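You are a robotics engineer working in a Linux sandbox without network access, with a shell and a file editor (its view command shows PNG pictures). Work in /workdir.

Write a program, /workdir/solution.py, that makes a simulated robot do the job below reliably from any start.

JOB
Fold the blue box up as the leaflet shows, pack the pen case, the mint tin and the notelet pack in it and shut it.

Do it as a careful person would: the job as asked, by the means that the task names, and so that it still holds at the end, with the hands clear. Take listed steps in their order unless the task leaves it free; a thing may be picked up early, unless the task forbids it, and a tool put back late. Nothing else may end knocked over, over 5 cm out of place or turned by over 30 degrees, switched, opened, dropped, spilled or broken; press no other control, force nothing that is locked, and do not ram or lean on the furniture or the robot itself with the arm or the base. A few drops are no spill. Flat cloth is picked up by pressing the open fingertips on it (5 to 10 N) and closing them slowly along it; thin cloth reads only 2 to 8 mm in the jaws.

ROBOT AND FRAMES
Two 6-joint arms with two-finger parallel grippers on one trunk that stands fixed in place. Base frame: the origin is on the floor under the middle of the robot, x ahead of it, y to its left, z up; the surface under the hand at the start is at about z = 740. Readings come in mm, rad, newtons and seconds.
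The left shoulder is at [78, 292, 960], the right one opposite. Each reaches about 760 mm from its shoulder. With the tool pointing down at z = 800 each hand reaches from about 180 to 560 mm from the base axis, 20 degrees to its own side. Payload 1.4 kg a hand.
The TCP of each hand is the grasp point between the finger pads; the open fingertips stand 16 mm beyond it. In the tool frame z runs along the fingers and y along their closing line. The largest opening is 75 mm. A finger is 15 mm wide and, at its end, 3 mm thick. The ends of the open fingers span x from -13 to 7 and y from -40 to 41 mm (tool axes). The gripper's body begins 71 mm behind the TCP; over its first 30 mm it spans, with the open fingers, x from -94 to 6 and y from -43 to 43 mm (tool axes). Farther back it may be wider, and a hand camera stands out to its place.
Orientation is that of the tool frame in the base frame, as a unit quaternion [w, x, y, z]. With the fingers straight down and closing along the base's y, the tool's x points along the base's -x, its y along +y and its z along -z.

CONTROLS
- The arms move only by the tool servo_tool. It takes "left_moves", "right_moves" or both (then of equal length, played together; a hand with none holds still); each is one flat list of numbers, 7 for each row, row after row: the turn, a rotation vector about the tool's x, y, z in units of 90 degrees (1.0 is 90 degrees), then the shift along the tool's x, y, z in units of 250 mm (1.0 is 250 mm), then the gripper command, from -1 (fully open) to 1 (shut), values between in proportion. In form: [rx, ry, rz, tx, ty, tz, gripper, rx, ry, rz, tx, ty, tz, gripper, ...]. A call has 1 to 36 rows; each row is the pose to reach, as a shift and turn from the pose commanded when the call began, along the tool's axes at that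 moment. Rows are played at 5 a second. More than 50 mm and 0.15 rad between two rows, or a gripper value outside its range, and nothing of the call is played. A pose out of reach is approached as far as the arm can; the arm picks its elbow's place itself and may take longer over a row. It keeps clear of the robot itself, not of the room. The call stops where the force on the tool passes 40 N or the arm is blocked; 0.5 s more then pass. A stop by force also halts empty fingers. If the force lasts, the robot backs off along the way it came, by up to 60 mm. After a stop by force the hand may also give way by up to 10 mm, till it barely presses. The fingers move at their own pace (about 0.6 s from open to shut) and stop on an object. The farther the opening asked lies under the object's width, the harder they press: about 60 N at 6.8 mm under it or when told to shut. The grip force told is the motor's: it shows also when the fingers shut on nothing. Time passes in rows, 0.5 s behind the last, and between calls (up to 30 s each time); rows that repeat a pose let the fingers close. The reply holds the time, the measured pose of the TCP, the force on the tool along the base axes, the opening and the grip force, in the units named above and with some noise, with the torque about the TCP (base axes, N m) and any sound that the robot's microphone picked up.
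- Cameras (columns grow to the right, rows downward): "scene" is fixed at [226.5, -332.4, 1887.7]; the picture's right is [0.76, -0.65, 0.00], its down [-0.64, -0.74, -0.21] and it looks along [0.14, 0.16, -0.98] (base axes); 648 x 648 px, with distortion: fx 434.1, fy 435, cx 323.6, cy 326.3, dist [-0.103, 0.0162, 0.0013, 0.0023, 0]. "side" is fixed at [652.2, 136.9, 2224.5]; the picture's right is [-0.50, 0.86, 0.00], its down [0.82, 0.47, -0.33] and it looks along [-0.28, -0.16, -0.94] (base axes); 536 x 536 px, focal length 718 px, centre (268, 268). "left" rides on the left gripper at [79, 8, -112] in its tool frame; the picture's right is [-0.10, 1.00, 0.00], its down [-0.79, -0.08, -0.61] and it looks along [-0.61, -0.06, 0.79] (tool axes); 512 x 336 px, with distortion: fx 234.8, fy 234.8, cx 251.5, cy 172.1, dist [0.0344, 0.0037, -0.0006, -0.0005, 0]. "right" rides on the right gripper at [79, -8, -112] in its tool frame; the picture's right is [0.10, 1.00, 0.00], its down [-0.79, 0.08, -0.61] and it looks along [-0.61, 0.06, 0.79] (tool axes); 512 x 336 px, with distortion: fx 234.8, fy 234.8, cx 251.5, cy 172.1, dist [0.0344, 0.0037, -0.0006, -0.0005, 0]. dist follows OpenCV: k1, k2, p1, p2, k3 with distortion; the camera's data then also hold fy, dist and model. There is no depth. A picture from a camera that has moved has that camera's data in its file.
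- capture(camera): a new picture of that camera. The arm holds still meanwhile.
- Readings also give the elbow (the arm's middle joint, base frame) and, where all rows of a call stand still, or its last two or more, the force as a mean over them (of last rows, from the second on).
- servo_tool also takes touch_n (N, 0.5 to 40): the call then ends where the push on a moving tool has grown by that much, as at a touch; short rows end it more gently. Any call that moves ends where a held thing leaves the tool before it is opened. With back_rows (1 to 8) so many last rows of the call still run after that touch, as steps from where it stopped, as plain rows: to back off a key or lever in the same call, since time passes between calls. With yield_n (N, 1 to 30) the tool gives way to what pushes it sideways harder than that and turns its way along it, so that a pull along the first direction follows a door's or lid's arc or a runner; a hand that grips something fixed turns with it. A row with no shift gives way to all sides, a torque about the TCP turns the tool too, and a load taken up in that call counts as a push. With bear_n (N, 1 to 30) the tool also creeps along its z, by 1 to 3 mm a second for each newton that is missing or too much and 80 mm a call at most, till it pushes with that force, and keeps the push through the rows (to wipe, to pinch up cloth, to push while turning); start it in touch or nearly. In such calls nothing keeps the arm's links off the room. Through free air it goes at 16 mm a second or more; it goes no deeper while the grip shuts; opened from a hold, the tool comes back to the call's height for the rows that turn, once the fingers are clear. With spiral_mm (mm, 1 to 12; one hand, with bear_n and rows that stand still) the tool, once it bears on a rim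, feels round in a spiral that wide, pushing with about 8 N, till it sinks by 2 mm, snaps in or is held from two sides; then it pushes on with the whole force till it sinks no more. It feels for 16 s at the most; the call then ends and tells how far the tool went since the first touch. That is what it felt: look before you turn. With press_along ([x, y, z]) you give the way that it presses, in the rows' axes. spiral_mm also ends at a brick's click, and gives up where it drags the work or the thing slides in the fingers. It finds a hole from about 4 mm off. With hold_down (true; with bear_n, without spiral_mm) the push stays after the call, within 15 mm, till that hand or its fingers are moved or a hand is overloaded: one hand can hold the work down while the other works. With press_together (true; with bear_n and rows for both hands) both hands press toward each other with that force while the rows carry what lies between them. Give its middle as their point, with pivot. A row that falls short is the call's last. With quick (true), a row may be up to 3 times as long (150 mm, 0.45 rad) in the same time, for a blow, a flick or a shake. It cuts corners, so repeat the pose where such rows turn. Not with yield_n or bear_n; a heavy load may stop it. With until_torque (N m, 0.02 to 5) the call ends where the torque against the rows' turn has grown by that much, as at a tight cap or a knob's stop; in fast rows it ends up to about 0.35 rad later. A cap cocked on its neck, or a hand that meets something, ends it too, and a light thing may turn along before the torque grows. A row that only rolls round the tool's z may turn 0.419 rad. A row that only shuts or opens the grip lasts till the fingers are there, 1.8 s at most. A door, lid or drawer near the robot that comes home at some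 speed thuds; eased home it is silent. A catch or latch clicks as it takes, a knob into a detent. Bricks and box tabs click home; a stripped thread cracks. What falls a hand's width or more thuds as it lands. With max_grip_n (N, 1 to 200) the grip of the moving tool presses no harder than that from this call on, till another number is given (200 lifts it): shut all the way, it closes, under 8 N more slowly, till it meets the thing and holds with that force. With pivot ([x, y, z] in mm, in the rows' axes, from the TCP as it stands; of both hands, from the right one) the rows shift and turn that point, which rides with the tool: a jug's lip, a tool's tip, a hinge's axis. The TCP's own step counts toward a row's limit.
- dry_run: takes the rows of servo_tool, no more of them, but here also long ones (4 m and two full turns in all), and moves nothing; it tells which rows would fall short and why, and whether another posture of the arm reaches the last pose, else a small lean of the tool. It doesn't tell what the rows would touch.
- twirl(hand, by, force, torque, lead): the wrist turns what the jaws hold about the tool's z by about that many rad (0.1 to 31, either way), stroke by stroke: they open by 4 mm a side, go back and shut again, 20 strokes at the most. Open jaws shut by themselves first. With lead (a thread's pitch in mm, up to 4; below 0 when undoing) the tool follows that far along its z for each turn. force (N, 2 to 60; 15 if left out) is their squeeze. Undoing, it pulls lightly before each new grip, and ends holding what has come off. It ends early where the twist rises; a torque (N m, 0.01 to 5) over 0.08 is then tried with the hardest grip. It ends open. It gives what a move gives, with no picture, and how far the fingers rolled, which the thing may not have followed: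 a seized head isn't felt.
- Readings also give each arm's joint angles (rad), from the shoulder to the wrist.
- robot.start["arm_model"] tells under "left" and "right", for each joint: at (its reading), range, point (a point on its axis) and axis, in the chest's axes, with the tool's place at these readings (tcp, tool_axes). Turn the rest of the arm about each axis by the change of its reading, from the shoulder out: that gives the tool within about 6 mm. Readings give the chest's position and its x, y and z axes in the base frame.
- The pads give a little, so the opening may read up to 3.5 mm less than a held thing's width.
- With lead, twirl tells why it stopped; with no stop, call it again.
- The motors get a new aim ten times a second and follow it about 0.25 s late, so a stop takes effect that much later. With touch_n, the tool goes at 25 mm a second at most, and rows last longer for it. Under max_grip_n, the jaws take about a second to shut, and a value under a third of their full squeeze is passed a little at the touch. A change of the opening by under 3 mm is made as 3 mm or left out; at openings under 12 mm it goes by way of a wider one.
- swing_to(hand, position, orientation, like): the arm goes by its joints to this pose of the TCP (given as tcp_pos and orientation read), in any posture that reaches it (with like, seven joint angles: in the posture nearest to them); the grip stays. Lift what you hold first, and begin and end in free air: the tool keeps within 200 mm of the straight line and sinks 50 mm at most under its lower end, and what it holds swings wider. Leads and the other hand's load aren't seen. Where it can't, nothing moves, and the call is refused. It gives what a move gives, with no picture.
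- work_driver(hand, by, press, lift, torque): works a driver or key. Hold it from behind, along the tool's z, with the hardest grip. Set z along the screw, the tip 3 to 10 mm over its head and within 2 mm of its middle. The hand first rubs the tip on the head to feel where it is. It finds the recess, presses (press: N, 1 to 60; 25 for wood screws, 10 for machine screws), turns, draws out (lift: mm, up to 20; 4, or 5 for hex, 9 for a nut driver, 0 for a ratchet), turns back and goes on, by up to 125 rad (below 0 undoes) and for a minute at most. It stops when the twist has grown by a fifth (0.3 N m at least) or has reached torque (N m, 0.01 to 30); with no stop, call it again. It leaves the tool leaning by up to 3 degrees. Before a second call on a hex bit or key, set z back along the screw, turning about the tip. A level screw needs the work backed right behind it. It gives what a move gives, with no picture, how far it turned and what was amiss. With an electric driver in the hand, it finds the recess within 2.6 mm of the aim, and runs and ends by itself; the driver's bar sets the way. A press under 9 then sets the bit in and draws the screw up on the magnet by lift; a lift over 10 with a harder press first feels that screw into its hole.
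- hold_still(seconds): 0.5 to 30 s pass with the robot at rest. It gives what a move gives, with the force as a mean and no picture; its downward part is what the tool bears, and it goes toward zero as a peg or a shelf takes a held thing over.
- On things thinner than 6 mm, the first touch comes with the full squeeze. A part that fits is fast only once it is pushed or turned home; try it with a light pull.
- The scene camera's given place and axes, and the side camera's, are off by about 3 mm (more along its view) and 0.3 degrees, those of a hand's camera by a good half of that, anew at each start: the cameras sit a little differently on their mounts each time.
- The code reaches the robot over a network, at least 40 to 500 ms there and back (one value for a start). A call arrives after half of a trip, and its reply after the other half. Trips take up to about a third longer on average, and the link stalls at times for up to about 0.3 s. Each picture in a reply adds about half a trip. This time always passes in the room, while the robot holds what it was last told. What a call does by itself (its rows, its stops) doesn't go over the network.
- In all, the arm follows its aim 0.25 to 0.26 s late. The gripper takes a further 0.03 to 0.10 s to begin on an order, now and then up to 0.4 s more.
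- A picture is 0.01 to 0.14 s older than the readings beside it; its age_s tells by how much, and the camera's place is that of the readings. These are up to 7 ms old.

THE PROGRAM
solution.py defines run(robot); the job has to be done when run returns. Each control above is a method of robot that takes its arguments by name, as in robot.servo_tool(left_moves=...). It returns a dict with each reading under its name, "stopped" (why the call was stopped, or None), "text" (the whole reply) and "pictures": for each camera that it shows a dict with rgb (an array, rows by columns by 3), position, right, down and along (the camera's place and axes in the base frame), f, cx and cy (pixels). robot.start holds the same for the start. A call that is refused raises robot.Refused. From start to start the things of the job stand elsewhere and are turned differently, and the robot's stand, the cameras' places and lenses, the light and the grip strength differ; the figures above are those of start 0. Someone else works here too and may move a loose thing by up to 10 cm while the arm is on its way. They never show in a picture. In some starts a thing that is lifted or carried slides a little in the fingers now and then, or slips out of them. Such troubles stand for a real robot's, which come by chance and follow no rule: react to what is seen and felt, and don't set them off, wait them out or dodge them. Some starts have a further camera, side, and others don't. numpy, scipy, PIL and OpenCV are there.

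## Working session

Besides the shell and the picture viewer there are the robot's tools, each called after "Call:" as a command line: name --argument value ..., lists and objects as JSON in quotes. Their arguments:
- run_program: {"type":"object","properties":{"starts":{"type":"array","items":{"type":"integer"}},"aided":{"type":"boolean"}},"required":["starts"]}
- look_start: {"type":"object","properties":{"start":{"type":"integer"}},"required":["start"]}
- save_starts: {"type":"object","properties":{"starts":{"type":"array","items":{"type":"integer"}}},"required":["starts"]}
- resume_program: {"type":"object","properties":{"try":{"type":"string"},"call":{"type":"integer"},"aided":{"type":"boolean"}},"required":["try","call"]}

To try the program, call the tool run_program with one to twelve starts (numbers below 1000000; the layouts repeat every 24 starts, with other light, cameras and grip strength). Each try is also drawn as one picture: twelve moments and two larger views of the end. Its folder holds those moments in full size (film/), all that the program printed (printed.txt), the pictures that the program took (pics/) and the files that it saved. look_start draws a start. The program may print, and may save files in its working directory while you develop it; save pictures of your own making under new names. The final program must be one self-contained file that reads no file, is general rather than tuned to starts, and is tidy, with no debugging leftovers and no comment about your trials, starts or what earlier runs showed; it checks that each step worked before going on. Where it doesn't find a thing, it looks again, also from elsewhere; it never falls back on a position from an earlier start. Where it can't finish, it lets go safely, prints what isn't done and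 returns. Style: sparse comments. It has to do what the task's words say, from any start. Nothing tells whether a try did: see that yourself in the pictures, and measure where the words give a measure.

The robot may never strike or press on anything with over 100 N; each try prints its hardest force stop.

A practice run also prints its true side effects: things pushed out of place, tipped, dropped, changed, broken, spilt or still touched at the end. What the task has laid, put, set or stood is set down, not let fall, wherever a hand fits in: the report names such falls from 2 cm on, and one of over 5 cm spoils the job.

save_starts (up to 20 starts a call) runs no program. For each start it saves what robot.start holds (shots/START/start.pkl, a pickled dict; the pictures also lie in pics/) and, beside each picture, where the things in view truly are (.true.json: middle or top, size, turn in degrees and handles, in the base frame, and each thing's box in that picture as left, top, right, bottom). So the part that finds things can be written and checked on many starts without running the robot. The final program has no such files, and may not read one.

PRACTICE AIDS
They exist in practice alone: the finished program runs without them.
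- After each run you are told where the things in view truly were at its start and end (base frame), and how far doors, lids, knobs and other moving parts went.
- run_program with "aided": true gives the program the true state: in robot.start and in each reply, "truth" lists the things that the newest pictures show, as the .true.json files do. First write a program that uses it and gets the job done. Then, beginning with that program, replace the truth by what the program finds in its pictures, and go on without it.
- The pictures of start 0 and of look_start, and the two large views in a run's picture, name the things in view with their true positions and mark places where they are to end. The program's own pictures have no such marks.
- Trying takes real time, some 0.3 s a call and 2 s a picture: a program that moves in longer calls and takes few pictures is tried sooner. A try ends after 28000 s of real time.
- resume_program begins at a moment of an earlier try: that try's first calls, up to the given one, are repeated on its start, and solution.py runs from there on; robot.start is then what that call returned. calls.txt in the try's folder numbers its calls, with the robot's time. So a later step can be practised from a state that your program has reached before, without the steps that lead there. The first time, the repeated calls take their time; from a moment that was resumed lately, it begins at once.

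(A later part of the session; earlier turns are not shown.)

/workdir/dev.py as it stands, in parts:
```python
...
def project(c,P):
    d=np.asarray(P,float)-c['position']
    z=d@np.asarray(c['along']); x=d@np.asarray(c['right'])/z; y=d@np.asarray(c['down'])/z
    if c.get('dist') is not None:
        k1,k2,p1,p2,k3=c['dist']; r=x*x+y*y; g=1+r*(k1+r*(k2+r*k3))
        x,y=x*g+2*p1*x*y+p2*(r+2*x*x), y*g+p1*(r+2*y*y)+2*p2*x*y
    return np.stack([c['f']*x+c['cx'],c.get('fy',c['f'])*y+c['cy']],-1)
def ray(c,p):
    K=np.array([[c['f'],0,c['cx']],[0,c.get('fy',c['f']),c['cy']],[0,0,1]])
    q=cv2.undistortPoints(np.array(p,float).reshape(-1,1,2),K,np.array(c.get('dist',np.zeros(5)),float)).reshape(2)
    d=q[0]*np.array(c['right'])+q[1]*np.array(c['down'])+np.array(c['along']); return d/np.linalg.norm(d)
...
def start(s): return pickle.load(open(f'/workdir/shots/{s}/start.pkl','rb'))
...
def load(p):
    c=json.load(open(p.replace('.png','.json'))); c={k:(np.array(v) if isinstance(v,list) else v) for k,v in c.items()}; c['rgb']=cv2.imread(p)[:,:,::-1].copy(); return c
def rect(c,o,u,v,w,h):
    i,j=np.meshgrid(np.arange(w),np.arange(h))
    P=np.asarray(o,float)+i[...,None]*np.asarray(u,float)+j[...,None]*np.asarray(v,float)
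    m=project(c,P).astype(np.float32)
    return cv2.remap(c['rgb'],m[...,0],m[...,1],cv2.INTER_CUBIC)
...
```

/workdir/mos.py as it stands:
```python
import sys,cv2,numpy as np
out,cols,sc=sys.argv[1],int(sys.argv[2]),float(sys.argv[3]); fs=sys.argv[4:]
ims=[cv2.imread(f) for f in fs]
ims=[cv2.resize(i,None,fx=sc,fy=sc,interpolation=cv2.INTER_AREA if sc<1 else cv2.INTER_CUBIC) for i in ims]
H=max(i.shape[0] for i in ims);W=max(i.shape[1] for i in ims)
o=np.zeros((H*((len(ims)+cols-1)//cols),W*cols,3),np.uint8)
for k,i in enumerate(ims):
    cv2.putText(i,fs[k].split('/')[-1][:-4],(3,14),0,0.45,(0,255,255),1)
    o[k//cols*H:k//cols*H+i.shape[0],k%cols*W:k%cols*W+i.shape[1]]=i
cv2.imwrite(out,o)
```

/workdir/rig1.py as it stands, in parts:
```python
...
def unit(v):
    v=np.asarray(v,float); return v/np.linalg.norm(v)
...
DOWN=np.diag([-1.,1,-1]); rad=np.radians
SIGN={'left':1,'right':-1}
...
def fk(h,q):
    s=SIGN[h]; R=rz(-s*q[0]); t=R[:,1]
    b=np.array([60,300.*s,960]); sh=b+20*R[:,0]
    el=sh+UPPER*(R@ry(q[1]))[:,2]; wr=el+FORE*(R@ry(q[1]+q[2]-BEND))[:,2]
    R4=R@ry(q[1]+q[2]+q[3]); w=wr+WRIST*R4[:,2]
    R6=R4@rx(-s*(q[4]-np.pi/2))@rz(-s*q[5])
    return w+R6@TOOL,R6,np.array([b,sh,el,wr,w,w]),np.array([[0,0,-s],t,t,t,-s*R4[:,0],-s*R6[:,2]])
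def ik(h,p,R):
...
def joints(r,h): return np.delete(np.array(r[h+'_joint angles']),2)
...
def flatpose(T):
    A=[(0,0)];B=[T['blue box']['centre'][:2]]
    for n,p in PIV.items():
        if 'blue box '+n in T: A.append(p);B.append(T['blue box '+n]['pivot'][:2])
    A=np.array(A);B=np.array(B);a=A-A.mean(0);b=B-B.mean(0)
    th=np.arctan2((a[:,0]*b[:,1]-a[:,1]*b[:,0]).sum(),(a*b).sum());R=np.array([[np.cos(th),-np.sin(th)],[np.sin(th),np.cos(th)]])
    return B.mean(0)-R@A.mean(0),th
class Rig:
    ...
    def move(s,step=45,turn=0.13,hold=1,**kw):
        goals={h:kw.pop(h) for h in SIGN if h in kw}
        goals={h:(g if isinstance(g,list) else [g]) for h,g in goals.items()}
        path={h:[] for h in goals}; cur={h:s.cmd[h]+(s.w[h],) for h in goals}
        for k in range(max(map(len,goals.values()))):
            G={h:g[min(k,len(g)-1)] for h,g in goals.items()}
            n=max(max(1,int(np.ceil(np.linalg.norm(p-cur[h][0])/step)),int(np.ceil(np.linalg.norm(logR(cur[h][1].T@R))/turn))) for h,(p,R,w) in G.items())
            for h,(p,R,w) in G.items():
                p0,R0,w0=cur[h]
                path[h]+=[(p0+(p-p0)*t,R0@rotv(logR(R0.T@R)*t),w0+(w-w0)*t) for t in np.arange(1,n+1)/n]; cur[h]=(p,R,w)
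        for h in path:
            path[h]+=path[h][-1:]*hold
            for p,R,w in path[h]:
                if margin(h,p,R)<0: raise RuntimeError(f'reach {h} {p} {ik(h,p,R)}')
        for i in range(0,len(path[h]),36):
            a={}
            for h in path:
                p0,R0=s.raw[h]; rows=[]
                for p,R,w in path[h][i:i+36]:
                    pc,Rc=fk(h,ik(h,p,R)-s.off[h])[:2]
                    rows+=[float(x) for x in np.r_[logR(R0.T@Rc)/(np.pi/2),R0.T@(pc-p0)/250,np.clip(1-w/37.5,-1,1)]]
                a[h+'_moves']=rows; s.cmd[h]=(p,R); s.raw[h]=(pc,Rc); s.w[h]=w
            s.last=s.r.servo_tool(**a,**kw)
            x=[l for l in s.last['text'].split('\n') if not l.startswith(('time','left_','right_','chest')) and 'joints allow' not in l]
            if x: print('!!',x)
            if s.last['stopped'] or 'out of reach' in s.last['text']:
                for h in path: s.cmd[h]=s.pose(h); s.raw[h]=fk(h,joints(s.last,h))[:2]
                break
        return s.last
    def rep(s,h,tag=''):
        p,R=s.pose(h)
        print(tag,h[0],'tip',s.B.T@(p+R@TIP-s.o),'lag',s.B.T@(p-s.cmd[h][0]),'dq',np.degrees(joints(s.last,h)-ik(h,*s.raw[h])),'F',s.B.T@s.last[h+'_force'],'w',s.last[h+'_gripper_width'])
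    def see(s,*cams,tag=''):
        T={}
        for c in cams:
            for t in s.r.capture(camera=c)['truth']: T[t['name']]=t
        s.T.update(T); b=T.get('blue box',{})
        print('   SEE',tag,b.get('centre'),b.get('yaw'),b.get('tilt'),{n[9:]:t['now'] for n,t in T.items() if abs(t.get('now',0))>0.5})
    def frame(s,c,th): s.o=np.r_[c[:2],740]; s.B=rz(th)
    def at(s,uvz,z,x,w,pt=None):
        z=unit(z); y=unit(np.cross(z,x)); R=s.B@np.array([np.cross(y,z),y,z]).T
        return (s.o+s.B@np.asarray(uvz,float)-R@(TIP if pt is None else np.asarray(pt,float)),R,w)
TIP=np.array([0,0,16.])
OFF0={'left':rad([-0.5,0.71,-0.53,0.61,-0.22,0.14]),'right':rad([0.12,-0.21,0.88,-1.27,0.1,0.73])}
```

View /workdir/v/a.png

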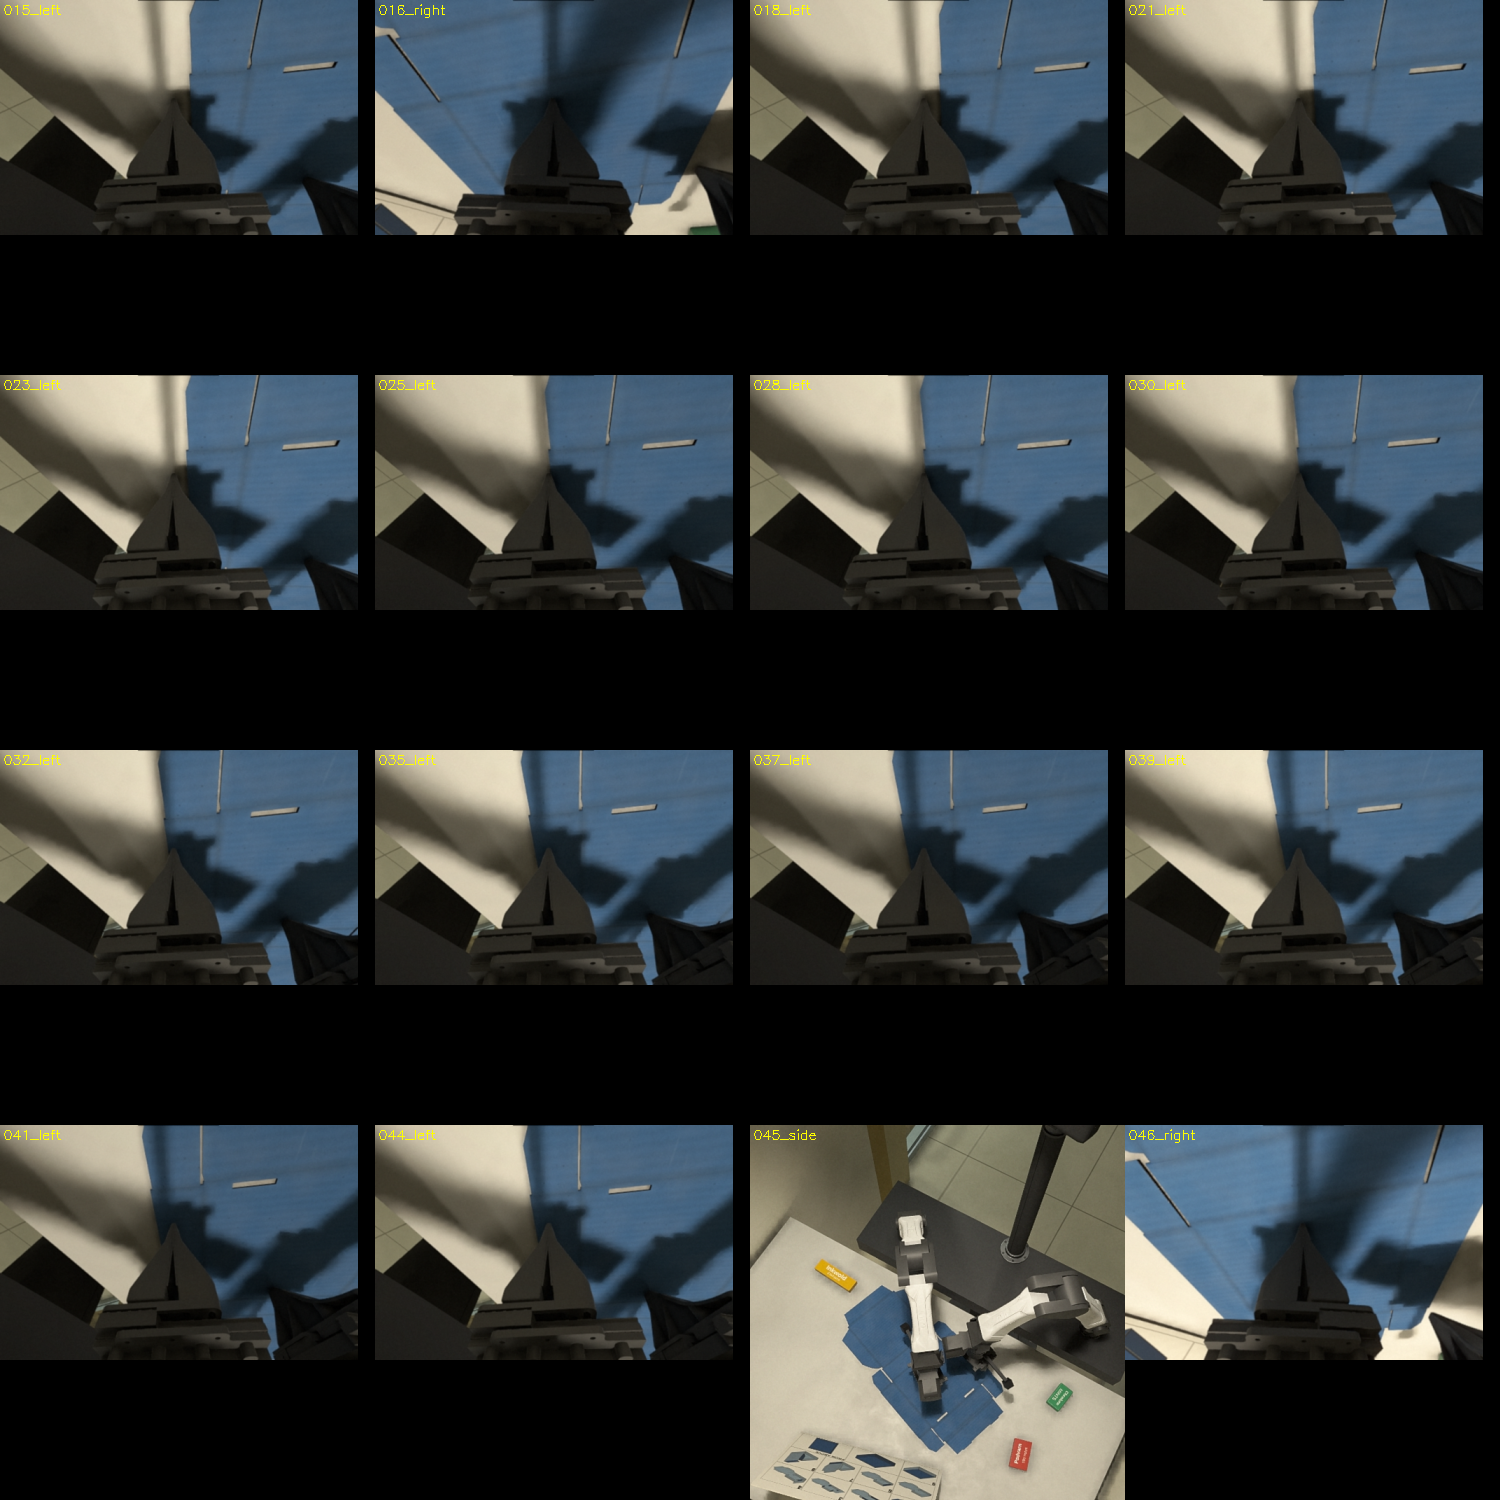

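```bash
cd /workdir; cat >> rig1.py <<'E'
import builtins
def print(*a,**k):
    with open('log.txt','a') as f: builtins.print(*a,**k,file=f)
def tilt(d,deg): return unit(np.r_[d,0])*np.sin(rad(deg))+np.array([0,0,-np.cos(rad(deg))])
E
sed -i "s/,'dq',np.degrees(joints(s.last,h)-ik(h,\*s.raw\[h\]))//" rig1.py
cat > e3.py <<'E'
def run(robot):
    g=Rig(robot,OFF0); g.frame(*flatpose({t['name']:t for t in robot.start['truth']})); at=g.at
    D=[0,0,-1]
    zl=tilt([-1,0.3],30); xl=[0,-1,0]
    zr=tilt([-.3,-1],25)
    g.move(right=at([0,125,60],zr,[0.3,1,0],0),left=at([155,-70,60],zl,xl,0))
    g.move(right=at([0,125,-15],zr,[0.3,1,0],0),left=at([155,-70,-2],zl,xl,0),step=15,hold=2); g.rep('right'); g.rep('left')
    for u,z in ((140,-3),(128,-3),(125,3),(125,8),(122,15),(115,22),(105,25),(130,25),(95,25),(130,25),(80,25),(130,25),(70,22),(130,25)):
        r=g.move(left=at([u,-70,z],zl,xl,0),step=6,hold=2); g.rep('left',(u,z))
        g.see('left')
    robot.hold_still(seconds=20); g.see('left')
    g.see('side')
E
cat rig1.py e3.py > solution.py
```

```text
(no output)
```

Call:
run_program --starts '[0]' --aided true

```text
start 0: the program ran to its end; ended at 61 s after 33 calls; force stops 1, the hardest at 46 N; side effects: welcome back is still touched; picture: runs/006_start0/film.png
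truly, at the start (base frame, mm): blue box middle [401.0, -12.0, 741.0], turned 161.0 degrees; pen case middle [265.0, -463.0, 750.0], turned 86.0 degrees; blue box inside top [400.0, -13.0, 743.0], turned 161.0 degrees; mint tin middle [258.0, 321.0, 750.0], turned -10.0 degrees; notelet pack middle [460.0, 296.0, 749.0], turned -165.0 degrees; blue box right front ear middle [324.0, 138.0, 741.0], turned to -0.0 degrees (shut 90.0, open 0.0); blue box wall top middle [447.0, 124.0, 741.0], turned to -0.0 degrees (shut 90.0, open 0.0); blue box inner wall middle [455.0, 149.0, 741.0], turned to 0.0 degrees (shut 90.0, open 0.0); blue box front wall middle [438.0, 98.0, 741.0], turned to -0.0 degrees (shut 90.0, open 0.0); blue box right side middle [287.0, 27.0, 741.0], turned to 0.0 degrees (shut 90.0, open 0.0); blue box right back ear middle [250.0, -83.0, 741.0], turned to 0.0 degrees (shut 90.0, open 0.0); blue box back wall middle [364.0, -122.0, 741.0], turned to -0.0 degrees (shut 90.0, open 0.0); blue box right lid wing middle [223.0, -194.0, 741.0], turned to 0.0 degrees (shut 90.0, open 0.0); blue box left front ear middle [553.0, 61.0, 741.0], turned to -0.0 degrees (shut 90.0, open 0.0); blue box lid middle [329.0, -226.0, 741.0], turned to 0.0 degrees (shut 90.0, open 0.0); blue box left side middle [515.0, -50.0, 741.0], turned to 0.0 degrees (shut 90.0, open 0.0)
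truly, at the end (base frame, mm): blue box middle [403.0, -11.0, 741.0], turned 161.0 degrees; pen case middle [265.0, -463.0, 750.0], turned 86.0 degrees; blue box inside top [402.0, -12.0, 743.0], turned 161.0 degrees; mint tin middle [258.0, 321.0, 750.0], turned -10.0 degrees; notelet pack middle [460.0, 296.0, 749.0], turned -165.0 degrees; blue box back wall middle [366.0, -121.0, 741.0], turned to -0.0 degrees (shut 90.0, open 0.0); blue box right front ear middle [326.0, 139.0, 742.0], turned to -0.0 degrees (shut 90.0, open 0.0); blue box right side middle [288.0, 28.0, 742.0], turned to 0.0 degrees (shut 90.0, open 0.0); blue box lid middle [331.0, -225.0, 741.0], turned to 0.0 degrees (shut 90.0, open 0.0); blue box right back ear middle [252.0, -82.0, 742.0], turned to 0.0 degrees (shut 90.0, open 0.0); blue box left back ear middle [480.0, -158.0, 742.0], turned to 0.0 degrees (shut 90.0, open 0.0); blue box right lid wing middle [225.0, -193.0, 742.0], turned to 0.0 degrees (shut 90.0, open 0.0); blue box left lid wing middle [434.0, -264.0, 742.0], turned to 0.0 degrees (shut 90.0, open 0.0); blue box front wall middle [439.0, 99.0, 741.0], turned to -0.0 degrees (shut 90.0, open 0.0); blue box wall top middle [448.0, 125.0, 741.0], turned to 0.0 degrees (shut 90.0, open 0.0); blue box inner wall middle [457.0, 150.0, 741.0], turned to 0.0 degrees (shut 90.0, open 0.0)
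truly, parts that move: blue box right front ear turns from 90 (shut) to 0 (open) degrees: -0 at the start, -0 to -0 on the way, -0 at the end; blue box wall top turns from 90 (shut) to 0 (open) degrees: -0 at the start, -0 to -0 on the way, 0 at the end; blue box inner wall turns from 90 (shut) to 0 (open) degrees: 0 at the start, 0 to 0 on the way, 0 at the end; blue box front wall turns from 90 (shut) to 0 (open) degrees: -0 at the start, -0 to -0 on the way, -0 at the end; blue box right side turns from 90 (shut) to 0 (open) degrees: 0 at the start, 0 to 0 on the way, 0 at the end; blue box right back ear turns from 90 (shut) to 0 (open) degrees: 0 at the start, 0 to 0 on the way, 0 at the end; blue box back wall turns from 90 (shut) to 0 (open) degrees: -0 at the start, -0 to -0 on the way, -0 at the end; blue box right lid wing turns from 90 (shut) to 0 (open) degrees: 0 at the start, 0 to 0 on the way, 0 at the end
```

```bash
cd /workdir; d=$(ls -d runs/* | tail -1); cat $d/log.txt; python3 mos.py v/a.png 5 0.5 $(ls $d/pics/*left.png | grep -v 000_)
```

```text
 r tip [ -2.3 122.5   1.3] lag [-2.1 -2.4 16.2] F [ 3.5  4.1 16.3] w 0.0
 l tip [153.4 -70.5   1.1] lag [-1.5 -0.4  3. ] F [0.6 0.8 4.5] w 0.0
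(140, -3) l tip [152.6 -71.3   0. ] lag [12.4 -1.   3.2] F [18.6 -0.6 22.2] w 0.0
   SEE  [402.0, -11.0, 741.0] 161.0 0 {}
!! ['stops so far: 1, the hardest at 46 N', 'stopped in row 3 (left hand): the force on the tool passed its limit at 46 N (the readings are from after the stop); the commanded pose is now the measured one']
(128, -3) l tip [148.7 -70.9   3.4] lag [0. 0. 0.] F [-0.3  2.2  1.2] w 0.0
   SEE  [402.0, -11.0, 741.0] 161.0 0 {}
!! ['stops so far: 1, the hardest at 46 N']
(125, 3) l tip [148.1 -73.6   0.8] lag [22.3 -3.3 -1.8] F [17.   2.2 23.8] w 0.3
   SEE  [402.0, -11.0, 742.0] 161.0 0 {}
!! ['stops so far: 1, the hardest at 46 N']
(125, 8) l tip [148.4 -73.8   1. ] lag [22.5 -3.6 -6.5] F [11.8  1.7 15.4] w 0.3
   SEE  [402.0, -11.0, 741.0] 161.0 0 {}
!! ['stops so far: 1, the hardest at 46 N']
(122, 15) l tip [129.4 -69.1   9.8] lag [ 7.   0.7 -5. ] F [ 0.  -0.1  1.5] w 0.0
   SEE  [403.0, -11.0, 741.0] 161.0 0 {}
!! ['stops so far: 1, the hardest at 46 N']
(115, 22) l tip [120.9 -69.3  15.4] lag [ 5.7  0.5 -6.5] F [ 1.1  0.9 -2. ] w 0.0
   SEE  [403.0, -11.0, 741.0] 161.0 0 {}
!! ['stops so far: 1, the hardest at 46 N']
(105, 25) l tip [109.1 -71.1  20.9] lag [ 4.  -1.2 -4.1] F [-0.5 -0.8 -0.2] w 0.0
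   SEE  [403.0, -11.0, 741.0] 161.0 0 {}
!! ['stops so far: 1, the hardest at 46 N']
(130, 25) l tip [133.3 -71.6  19.9] lag [ 3.  -1.7 -4.9] F [-0.5  0.5 -1.1] w 0.0
   SEE  [403.0, -11.0, 741.0] 161.0 0 {}
!! ['stops so far: 1, the hardest at 46 N']
(95, 25) l tip [ 98.3 -70.7  22.1] lag [ 3.2 -0.8 -2.9] F [0.7 0.4 0.9] w 0.0
   SEE  [403.0, -11.0, 741.0] 161.0 0 {}
!! ['stops so far: 1, the hardest at 46 N']
(130, 25) l tip [133.5 -71.   19.7] lag [ 3.3 -1.1 -5.2] F [-1.3 -0.1 -0.7] w 0.0
   SEE  [403.0, -11.0, 741.0] 161.0 0 {}
!! ['stops so far: 1, the hardest at 46 N']
(80, 25) l tip [ 83.2 -71.6  21.3] lag [ 3.2 -1.7 -3.6] F [ 1.4 -0.7  0.4] w 0.0
   SEE  [403.0, -11.0, 741.0] 161.0 0 {}
!! ['stops so far: 1, the hardest at 46 N']
(130, 25) l tip [134.1 -71.   19.7] lag [ 3.8 -1.1 -5.2] F [-1.7  0.7 -0.2] w 0.0
   SEE  [403.0, -11.0, 741.0] 161.0 0 {}
!! ['stops so far: 1, the hardest at 46 N']
(70, 22) l tip [ 72.8 -69.   18.6] lag [ 2.7  0.9 -3.4] F [1.6 0.  0.4] w 0.0
   SEE  [403.0, -11.0, 741.0] 161.0 0 {}
!! ['stops so far: 1, the hardest at 46 N']
(130, 25) l tip [133.2 -71.2  19.8] lag [ 2.9 -1.2 -5. ] F [-1.2  0.1 -0.8] w 0.0
   SEE  [403.0, -11.0, 741.0] 161.0 0 {}
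   SEE  [403.0, -11.0, 741.0] 161.0 0 {}
   SEE  [403.0, -11.0, 741.0] 161.0 0 {}
```

View /workdir/v/a.png

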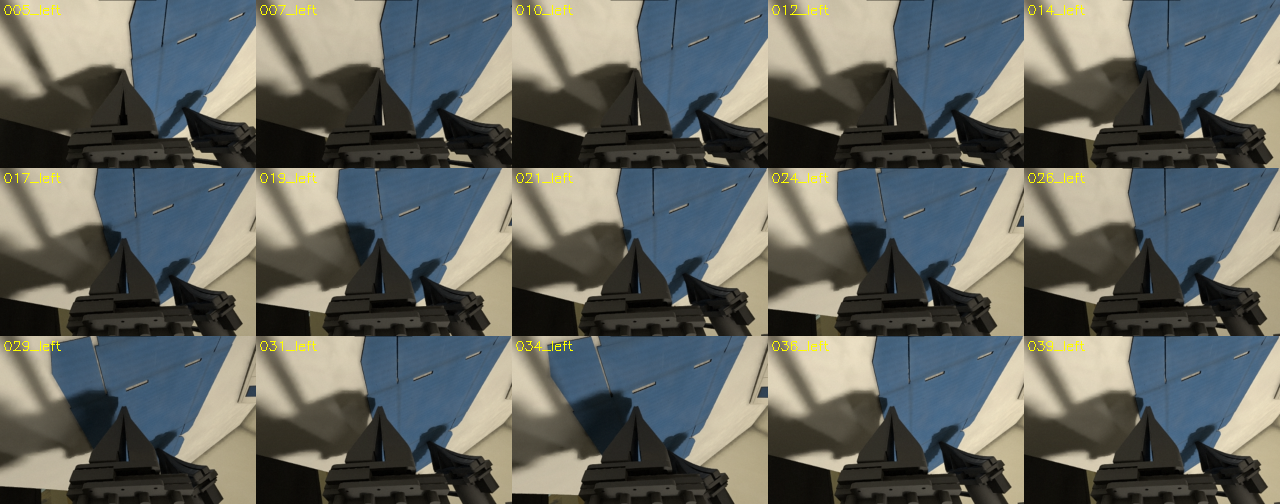

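```bash
cd /workdir; python3 - <<'E'
s=open('rig1.py').read()
s=s.replace("            if x: print('!!',x)\n","            x=[l for l in x if 'stops so far' not in l]\n            if x: print('!!',x)\n            LOG.append({h:(joints(s.last,h),ik(h,*s.raw[h]),s.last[h+'_force'],s.last[h+'_torque']) for h in SIGN}); pickle.dump(LOG,open('q.pkl','wb'))\n")
s+='''LOG=[]
KP=np.array([80,80,80,20,20,20.])
def push(g,h,goal,F,pt=TIP):
    p,R,w=goal; q=ik(h,p,R); _,_,P,A=fk(h,q)
    tau=np.cross(A,p+R@np.asarray(pt,float)-P)@(g.B@F)/1000
    return fk(h,q+tau/KP)[:2]+(w,)
'''
s=s.replace("def rep(s,h,tag=''):","def rep(s,h,tag='',TIP=np.array([0,0,16.])):")
open('rig1.py','w').write(s)
E
cat > e3.py <<'E'
def run(robot):
    g=Rig(robot,OFF0); g.frame(*flatpose({t['name']:t for t in robot.start['truth']})); at=g.at
    zl=tilt([-1,0],10); xl=[0,-1,0]
    zr=tilt([-.3,-1],25)
    W=50
    sy=np.sign((g.B.T@at([0,0,0],zl,xl,0)[1])[0,1]); pt=np.array([-3,sy*W/2,16])
    g.move(right=at([0,125,60],zr,[0.3,1,0],0),left=at([152,-70,60],zl,xl,W,pt))
    g.move(right=push(g,'right',at([0,125,1],zr,[0.3,1,0],0),[0,0,-10]),left=push(g,'left',at([152,-70,-1],zl,xl,W,pt),[0,0,-2],pt),step=15,hold=2); g.rep('right'); g.rep('left','',pt)
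    for u,z,fu,fz in ((144,-1,-6,-1.5),(144,4,-6,0),(143,9,-6,0),(141,16,-5,0),(132,22,-2,0),(115,22,-1,0),(130,22,0,0),(97,22,-1,0),(125,22,0,0),(85,22,-1,0),(115,22,0,0),(75,18,-1,0),(115,22,0,0)):
        r=g.move(left=push(g,'left',at([u,-70,z],zl,xl,W,pt),[fu,0,fz],pt),step=6,hold=2); g.rep('left',(u,z),pt)
        g.see('left')
    robot.hold_still(seconds=20); g.see('left')
    g.see('side')
E
cat rig1.py e3.py > solution.py
cat > kid.py <<'E'
import sys
from rig1 import *
from builtins import print
L=sum([pickle.load(open(d+'/q.pkl','rb')) for d in sys.argv[1:]],[])
X=[];Y=[]
for e in L:
    for h,(q,qc,F,T) in e.items():
        p,R,P,A=fk(h,q);Y.append(np.cross(A,p-P)@F/1000+A@T);X.append(q-qc)
X=np.array(X);Y=np.array(Y)
for j in range(6):
    k=np.polyfit(X[:,j],Y[:,j],1);print(j,'%.1f %.2f res %.2f range %.2f'%(*k,np.std(Y[:,j]-np.polyval(k,X[:,j])),np.ptp(Y[:,j])))
E
```

```text
(no output)
```

Call:
run_program --starts '[0]' --aided true

```text
start 0: the program ran to its end; ended at 59 s after 31 calls; force stops 0; side effects: welcome lid is still touched; picture: runs/007_start0/film.png
truly, at the start (base frame, mm): blue box middle [401.0, -12.0, 741.0], turned 161.0 degrees; pen case middle [265.0, -463.0, 750.0], turned 86.0 degrees; blue box inside top [400.0, -13.0, 743.0], turned 161.0 degrees; mint tin middle [258.0, 321.0, 750.0], turned -10.0 degrees; notelet pack middle [460.0, 296.0, 749.0], turned -165.0 degrees; blue box right front ear middle [324.0, 138.0, 741.0], turned to -0.0 degrees (shut 90.0, open 0.0); blue box wall top middle [447.0, 124.0, 741.0], turned to -0.0 degrees (shut 90.0, open 0.0); blue box inner wall middle [455.0, 149.0, 741.0], turned to 0.0 degrees (shut 90.0, open 0.0); blue box front wall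 middle [438.0, 98.0, 741.0], turned to -0.0 degrees (shut 90.0, open 0.0); blue box right side middle [287.0, 27.0, 741.0], turned to 0.0 degrees (shut 90.0, open 0.0); blue box right back ear middle [250.0, -83.0, 741.0], turned to 0.0 degrees (shut 90.0, open 0.0); blue box back wall middle [364.0, -122.0, 741.0], turned to -0.0 degrees (shut 90.0, open 0.0); blue box right lid wing middle [223.0, -194.0, 741.0], turned to 0.0 degrees (shut 90.0, open 0.0); blue box left front ear middle [553.0, 61.0, 741.0], turned to -0.0 degrees (shut 90.0, open 0.0); blue box lid middle [329.0, -226.0, 741.0], turned to 0.0 degrees (shut 90.0, open 0.0); blue box left side middle [515.0, -50.0, 741.0], turned to 0.0 degrees (shut 90.0, open 0.0)
truly, at the end (base frame, mm): blue box middle [406.0, -12.0, 742.0], turned 160.0 degrees; pen case middle [265.0, -463.0, 750.0], turned 86.0 degrees; blue box inside top [406.0, -13.0, 743.0], turned 160.0 degrees; mint tin middle [258.0, 321.0, 750.0], turned -10.0 degrees; notelet pack middle [460.0, 296.0, 749.0], turned -165.0 degrees; blue box back wall middle [367.0, -121.0, 741.0], turned to -0.1 degrees (shut 90.0, open 0.0); blue box right front ear middle [333.0, 140.0, 742.0], turned to 0.0 degrees (shut 90.0, open 0.0); blue box lid middle [330.0, -225.0, 741.0], turned to 0.1 degrees (shut 90.0, open 0.0); blue box right side middle [293.0, 29.0, 741.0], turned to 0.0 degrees (shut 90.0, open 0.0); blue box right back ear middle [254.0, -79.0, 742.0], turned to 0.0 degrees (shut 90.0, open 0.0); blue box front wall middle [445.0, 97.0, 742.0], turned to 0.0 degrees (shut 90.0, open 0.0); blue box right lid wing middle [225.0, -190.0, 742.0], turned to 0.2 degrees (shut 90.0, open 0.0); blue box wall top middle [455.0,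 123.0, 742.0], turned to -0.0 degrees (shut 90.0, open 0.0); blue box left back ear middle [481.0, -161.0, 742.0], turned to -0.0 degrees (shut 90.0, open 0.0); blue box inner wall middle [464.0, 148.0, 742.0], turned to -0.0 degrees (shut 90.0, open 0.0); blue box left lid wing middle [433.0, -265.0, 742.0], turned to 0.2 degrees (shut 90.0, open 0.0)
truly, parts that move: blue box right front ear turns from 90 (shut) to 0 (open) degrees: -0 at the start, -0 to -0 on the way, 0 at the end; blue box wall top turns from 90 (shut) to 0 (open) degrees: -0 at the start, -0 to -0 on the way, -0 at the end; blue box inner wall turns from 90 (shut) to 0 (open) degrees: 0 at the start, 0 to 0 on the way, -0 at the end; blue box front wall turns from 90 (shut) to 0 (open) degrees: -0 at the start, -0 to -0 on the way, 0 at the end; blue box right side turns from 90 (shut) to 0 (open) degrees: 0 at the start, 0 to 0 on the way, 0 at the end; blue box right back ear turns from 90 (shut) to 0 (open) degrees: 0 at the start, 0 to 0 on the way, 0 at the end; blue box back wall turns from 90 (shut) to 0 (open) degrees: -0 at the start, -0.1 to -0 on the way, -0.1 at the end; blue box right lid wing turns from 90 (shut) to 0 (open) degrees: 0 at the start, 0 to 0.2 on the way, 0.2 at the end
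```

```bash
cd /workdir; d=$(ls -d runs/* | tail -1); cat $d/log.txt; python3 kid.py $d; python3 mos.py v/a.png 5 0.5 $(ls $d/pics/*left.png | grep -v 000_)
```

```text
 r tip [ 14.9 140.6   1.3] lag [-4.4 -5.7 19.3] F [ 3.6  3.4 17.7] w 0.0
 l tip [152.6 -69.7  -0.7] lag [-2.3  1.1  3.1] F [0.2 0.4 3.4] w 49.0
(144, -1) l tip [115.4 -58.5   7.5] lag [ 1.4  2.3 -0.7] F [ 0.   0.2 -0.8] w 49.0
   SEE  [406.0, -12.0, 742.0] 160.0 0 {}
(144, 4) l tip [112.8 -58.9  13.2] lag [ 0.8  1.4 -2.2] F [-0.7  1.5 -1.2] w 49.0
   SEE  [406.0, -12.0, 742.0] 160.0 0 {}
(143, 9) l tip [112.9 -59.8  17.3] lag [ 1.7  0.7 -3.1] F [-0.   1.4  0.2] w 49.0
   SEE  [406.0, -12.0, 742.0] 160.0 0 {}
(141, 16) l tip [116.1 -62.2  22. ] lag [ 1.4  0.2 -3.2] F [-0.2  0.3 -0.8] w 49.0
   SEE  [406.0, -12.0, 742.0] 160.0 0 {}
(132, 22) l tip [121.3 -66.2  25.8] lag [0.  0.8 0.6] F [ 2.5  0.2 -0.5] w 49.0
   SEE  [406.0, -12.0, 742.0] 160.0 0 {}
(115, 22) l tip [109.9 -67.9  24.7] lag [0.4 0.6 1.1] F [ 1.6 -0.2  0.3] w 49.0
   SEE  [406.0, -12.0, 742.0] 160.0 0 {}
(130, 22) l tip [130.5 -69.2  21. ] lag [ 0.4  0.9 -1. ] F [-0.1  0.4 -0.5] w 49.0
   SEE  [406.0, -12.0, 742.0] 160.0 0 {}
(97, 22) l tip [ 91.1 -68.1  24.5] lag [-0.4  0.7  0.8] F [1.8 0.1 0. ] w 49.0
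   SEE  [406.0, -12.0, 742.0] 160.0 0 {}
(125, 22) l tip [124.9 -69.9  20.5] lag [-0.2  0.2 -1.6] F [-1.6  0.2 -0.9] w 49.0
   SEE  [406.0, -12.0, 742.0] 160.0 0 {}
(85, 22) l tip [ 80.2 -67.8  25. ] lag [0.6 1.1 1.2] F [ 1.1 -0.4  0.9] w 49.0
   SEE  [406.0, -12.0, 742.0] 160.0 0 {}
(115, 22) l tip [115.2 -70.2  20.2] lag [ 0.1 -0.1 -1.9] F [-1.   0.3 -2.1] w 49.0
   SEE  [406.0, -12.0, 742.0] 160.0 0 {}
(75, 18) l tip [ 70.5 -67.4  21.4] lag [0.9 1.4 1.5] F [ 1.2 -0.9  0.1] w 49.0
   SEE  [406.0, -12.0, 742.0] 160.0 0 {}
(115, 22) l tip [115.1 -70.1  20.2] lag [ 0.  -0.1 -1.9] F [-1.2  0.9 -1.6] w 49.0
   SEE  [406.0, -12.0, 742.0] 160.0 0 {}
   SEE  [406.0, -12.0, 742.0] 160.0 0 {}
   SEE  [406.0, -12.0, 742.0] 160.0 0 {}
0 -7.7 0.09 res 0.17 range 0.76
1 67.1 -0.03 res 0.38 range 5.15
2 87.1 -0.02 res 0.38 range 2.74
3 12.8 0.03 res 0.25 range 1.27
4 10.6 -0.07 res 0.10 range 0.46
5 -1.1 0.06 res 0.06 range 0.23
```

View /workdir/v/a.png

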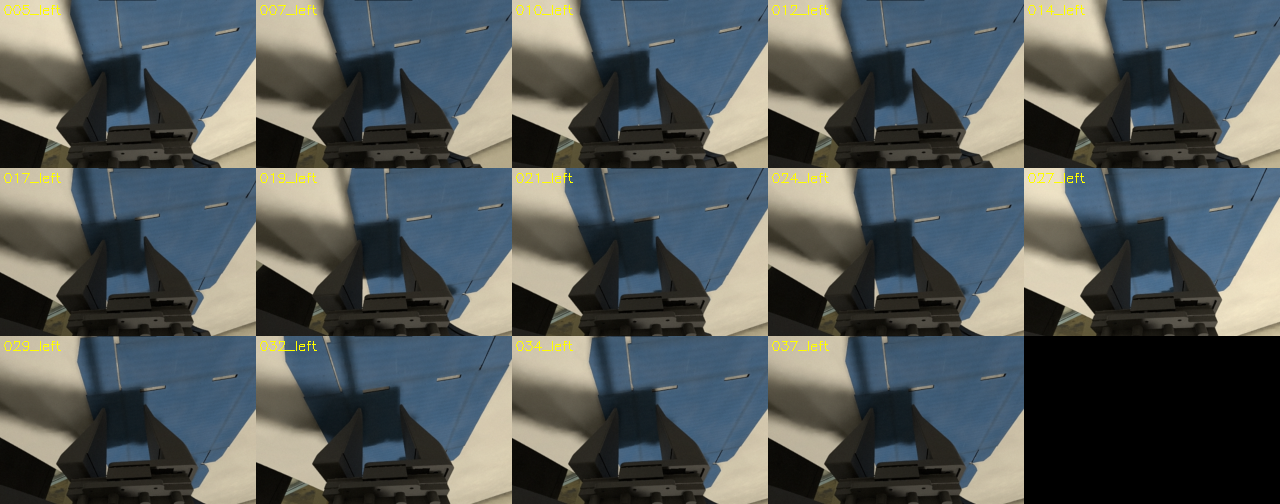

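```bash
cd /workdir; sed -i 's/^KP=.*/KP=np.array([80,80,80,12,10,10.])/' rig1.py
cat > e3.py <<'E'
def run(robot):
    g=Rig(robot,OFF0); g.frame(*flatpose({t['name']:t for t in robot.start['truth']})); at=g.at
    g.move(right=(np.array([280,-330,950.]),DOWN,75))
    xl=[0,-1,0]
    def P(u,z,a,W,sy=1): return at([u,-30,z],tilt([1,0],a),xl,W,[-3,sy*W/2,16])
    print((g.B.T@P(0,0,0,0)[1]))
    g.move(left=P(79,40,-2,74))
    g.move(left=P(79,3,-2,74),step=10);g.rep('left','',[-3,37,16])
    g.move(left=push(g,'left',P(79,2,-2,74),[0,0,-12],[-3,10,16]),step=5);g.rep('left','',[-3,37,16]); g.see('left')
    for u,a,W in((81,-2,63),(83,4,61),(84,10,59),(85,20,57),(86,35,54)):
        g.move(left=push(g,'left',P(u,2,a,W),[0,0,-12],[-3,10 if a<0 else W/2,16]),step=1 if a<0 else 4,turn=0.04,hold=2);g.rep('left',a,[-3,W/2,16]); g.see('left')
    g.move(left=push(g,'left',P(86,2,35,74),[0,0,-8],[-3,37,16]),step=4);g.see('left')
    g.move(left=P(86,60,10,74));g.see('left','side')
E
cat rig1.py e3.py > solution.py
```

```text
(no output)
```

Call:
run_program --starts '[0]' --aided true

```text
start 0: the program ran to its end; ended at 26 s after 20 calls; force stops 0; side effects: none; picture: runs/008_start0/film.png
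truly, at the start (base frame, mm): blue box middle [401.0, -12.0, 741.0], turned 161.0 degrees; pen case middle [265.0, -463.0, 750.0], turned 86.0 degrees; blue box inside top [400.0, -13.0, 743.0], turned 161.0 degrees; mint tin middle [258.0, 321.0, 750.0], turned -10.0 degrees; notelet pack middle [460.0, 296.0, 749.0], turned -165.0 degrees; blue box right front ear middle [324.0, 138.0, 741.0], turned to -0.0 degrees (shut 90.0, open 0.0); blue box wall top middle [447.0, 124.0, 741.0], turned to -0.0 degrees (shut 90.0, open 0.0); blue box inner wall middle [455.0, 149.0, 741.0], turned to 0.0 degrees (shut 90.0, open 0.0); blue box front wall middle [438.0, 98.0, 741.0], turned to -0.0 degrees (shut 90.0, open 0.0); blue box right side middle [287.0, 27.0, 741.0], turned to 0.0 degrees (shut 90.0, open 0.0); blue box right back ear middle [250.0, -83.0, 741.0], turned to 0.0 degrees (shut 90.0, open 0.0); blue box back wall middle [364.0, -122.0, 741.0], turned to -0.0 degrees (shut 90.0, open 0.0); blue box right lid wing middle [223.0, -194.0, 741.0], turned to 0.0 degrees (shut 90.0, open 0.0); blue box left front ear middle [553.0, 61.0, 741.0], turned to -0.0 degrees (shut 90.0, open 0.0); blue box lid middle [329.0, -226.0, 741.0], turned to 0.0 degrees (shut 90.0, open 0.0); blue box left side middle [515.0, -50.0, 741.0], turned to 0.0 degrees (shut 90.0, open 0.0)
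truly, at the end (base frame, mm): blue box middle [399.0, -11.0, 741.0], turned 162.0 degrees; pen case middle [265.0, -463.0, 750.0], turned 86.0 degrees; blue box inside top [398.0, -13.0, 743.0], turned 162.0 degrees; mint tin middle [258.0, 321.0, 750.0], turned -10.0 degrees; notelet pack middle [460.0, 296.0, 749.0], turned -165.0 degrees; blue box right side middle [284.0, 27.0, 742.0], turned to 1.2 degrees (shut 90.0, open 0.0); blue box right front ear middle [321.0, 138.0, 742.0], turned to 0.0 degrees (shut 90.0, open 0.0); blue box front wall middle [435.0, 99.0, 742.0], turned to 0.0 degrees (shut 90.0, open 0.0); blue box right back ear middle [248.0, -83.0, 742.0], turned to 0.0 degrees (shut 90.0, open 0.0); blue box wall top middle [444.0, 125.0, 742.0], turned to -0.0 degrees (shut 90.0, open 0.0); blue box inner wall middle [452.0, 150.0, 742.0], turned to -0.0 degrees (shut 90.0, open 0.0); blue box back wall middle [362.0, -121.0, 742.0], turned to 0.0 degrees (shut 90.0, open 0.0); blue box lid flap middle [294.0, -327.0, 741.0], turned to 0.0 degrees (shut 90.0, open 0.0); blue box lid middle [327.0, -226.0, 742.0], turned to -0.0 degrees (shut 90.0, open 0.0); blue box left side middle [513.0, -49.0, 741.0], turned to -0.0 degrees (shut 90.0, open 0.0); blue box right lid wing middle [221.0, -194.0, 742.0], turned to 0.0 degrees (shut 90.0, open 0.0)
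truly, parts that move: blue box right front ear turns from 90 (shut) to 0 (open) degrees: -0 at the start, -0 to -0 on the way, 0 at the end; blue box wall top turns from 90 (shut) to 0 (open) degrees: -0 at the start, -0 to -0 on the way, -0 at the end; blue box inner wall turns from 90 (shut) to 0 (open) degrees: 0 at the start, 0 to 0 on the way, -0 at the end; blue box front wall turns from 90 (shut) to 0 (open) degrees: -0 at the start, -0 to -0 on the way, 0 at the end; blue box right side turns from 90 (shut) to 0 (open) degrees: 0 at the start, 0 to 1.2 on the way, 1.2 at the end; blue box right back ear turns from 90 (shut) to 0 (open) degrees: 0 at the start, 0 to 0 on the way, 0 at the end; blue box back wall turns from 90 (shut) to 0 (open) degrees: -0 at the start, -0 to 0.1 on the way, 0 at the end; blue box right lid wing turns from 90 (shut) to 0 (open) degrees: 0 at the start, 0 to 0 on the way, 0 at the end
```

```bash
cd /workdir; d=$(ls -d runs/* | tail -1); cat $d/log.txt; python3 kid.py $d; python3 mos.py v/a.png 4 0.6 $(ls $d/pics/*left.png | grep -v 000_)
```

```text
[[-0. -1.  0.]
 [-1. -0.  0.]
 [ 0.  0. -1.]]
 l tip [ 76.3 -28.    7. ] lag [-2.6  2.   3.9] F [-0.5  0.3  0.7] w 74.9
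 l tip [ 80.9 -29.1   0.5] lag [-19.7   4.9  20. ] F [ 0.  0. 11.] w 74.9
   SEE  [401.0, -12.0, 741.0] 161.0 0 {}
-2 l tip [ 83.2 -29.8   0.1] lag [-19.6   4.1  19.9] F [ 2.4 -0.7 10.9] w 63.7
   SEE  [399.0, -11.0, 741.0] 162.0 0 {}
4 l tip [ 85.4 -30.3   0.2] lag [-19.1   2.6  20.7] F [ 1.  -0.3 10.3] w 60.5
   SEE  [399.0, -12.0, 741.0] 162.0 0 {'right side': 1.2}
10 l tip [ 85.8 -29.6   0.6] lag [-12.5   1.3  21.9] F [ 2.1 -0.5  9.5] w 60.5
   SEE  [399.0, -12.0, 741.0] 162.0 0 {'right side': 1.2}
20 l tip [ 86.  -29.9   1. ] lag [-1.9 -2.1 26.2] F [ 2.6 -1.1 10.6] w 57.3
   SEE  [399.0, -11.0, 741.0] 162.0 0 {'right side': 1.2}
35 l tip [ 86.4 -30.9   1.1] lag [11.3 -5.8 37.6] F [ 3.4 -0.2 10.3] w 53.8
   SEE  [399.0, -11.0, 741.0] 162.0 0 {'right side': 1.2}
   SEE  [399.0, -11.0, 741.0] 162.0 0 {'right side': 1.2}
   SEE  [399.0, -11.0, 741.0] 162.0 0 {'right side': 1.2}
0 18.5 0.04 res 0.13 range 0.67
1 65.1 -0.02 res 0.38 range 3.87
2 80.8 0.48 res 0.42 range 2.61
3 15.0 -0.06 res 0.33 range 3.09
4 9.4 -0.02 res 0.10 range 0.73
5 9.6 0.01 res 0.06 range 0.52
```

View /workdir/v/a.png

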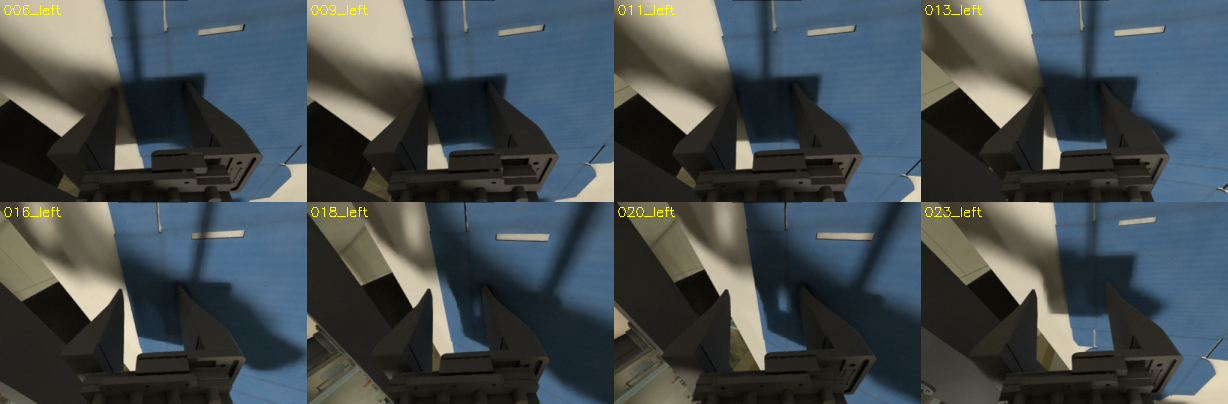

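```bash
cd /workdir; cat > tab.py <<'E'
from dev import *
ims=[]
for s in range(24):
    d=start(s);best=d['pictures']['scene']
    if 'side' in d['pictures'] and d['pictures']['side']['position'][0]>best['position'][0]: best=d['pictures']['side']
    im=rect(best,[900,600,740],[0,-4,0],[-4,0,0],320,210)[:,:,::-1].copy()
    for x in range(100,900,100): cv2.line(im,(0,(900-x)//4),(320,(900-x)//4),(0,0,255) if x in(300,600) else (0,160,0),1) if x in (200,300,600) else 0
    cv2.line(im,(150,0),(150,210),(0,0,255));cv2.putText(im,str(s),(2,14),0,.55,(0,255,255),2);ims.append(im)
cv2.imwrite('v/a.png',np.vstack([np.hstack(ims[r*4:r*4+4]) for r in range(6)]))
c=start(9)['pictures']['scene']
for p in((20,239),(432,193)):
    r=ray(c,np.array(p)*648/500);print(c['position']+r*(740-c['position'][2])/r[2])
E
python3 tab.py
```

```text
[ 265.77685882 -689.62510567  740.        ]
[259.44665789 486.29978571 740.        ]
```

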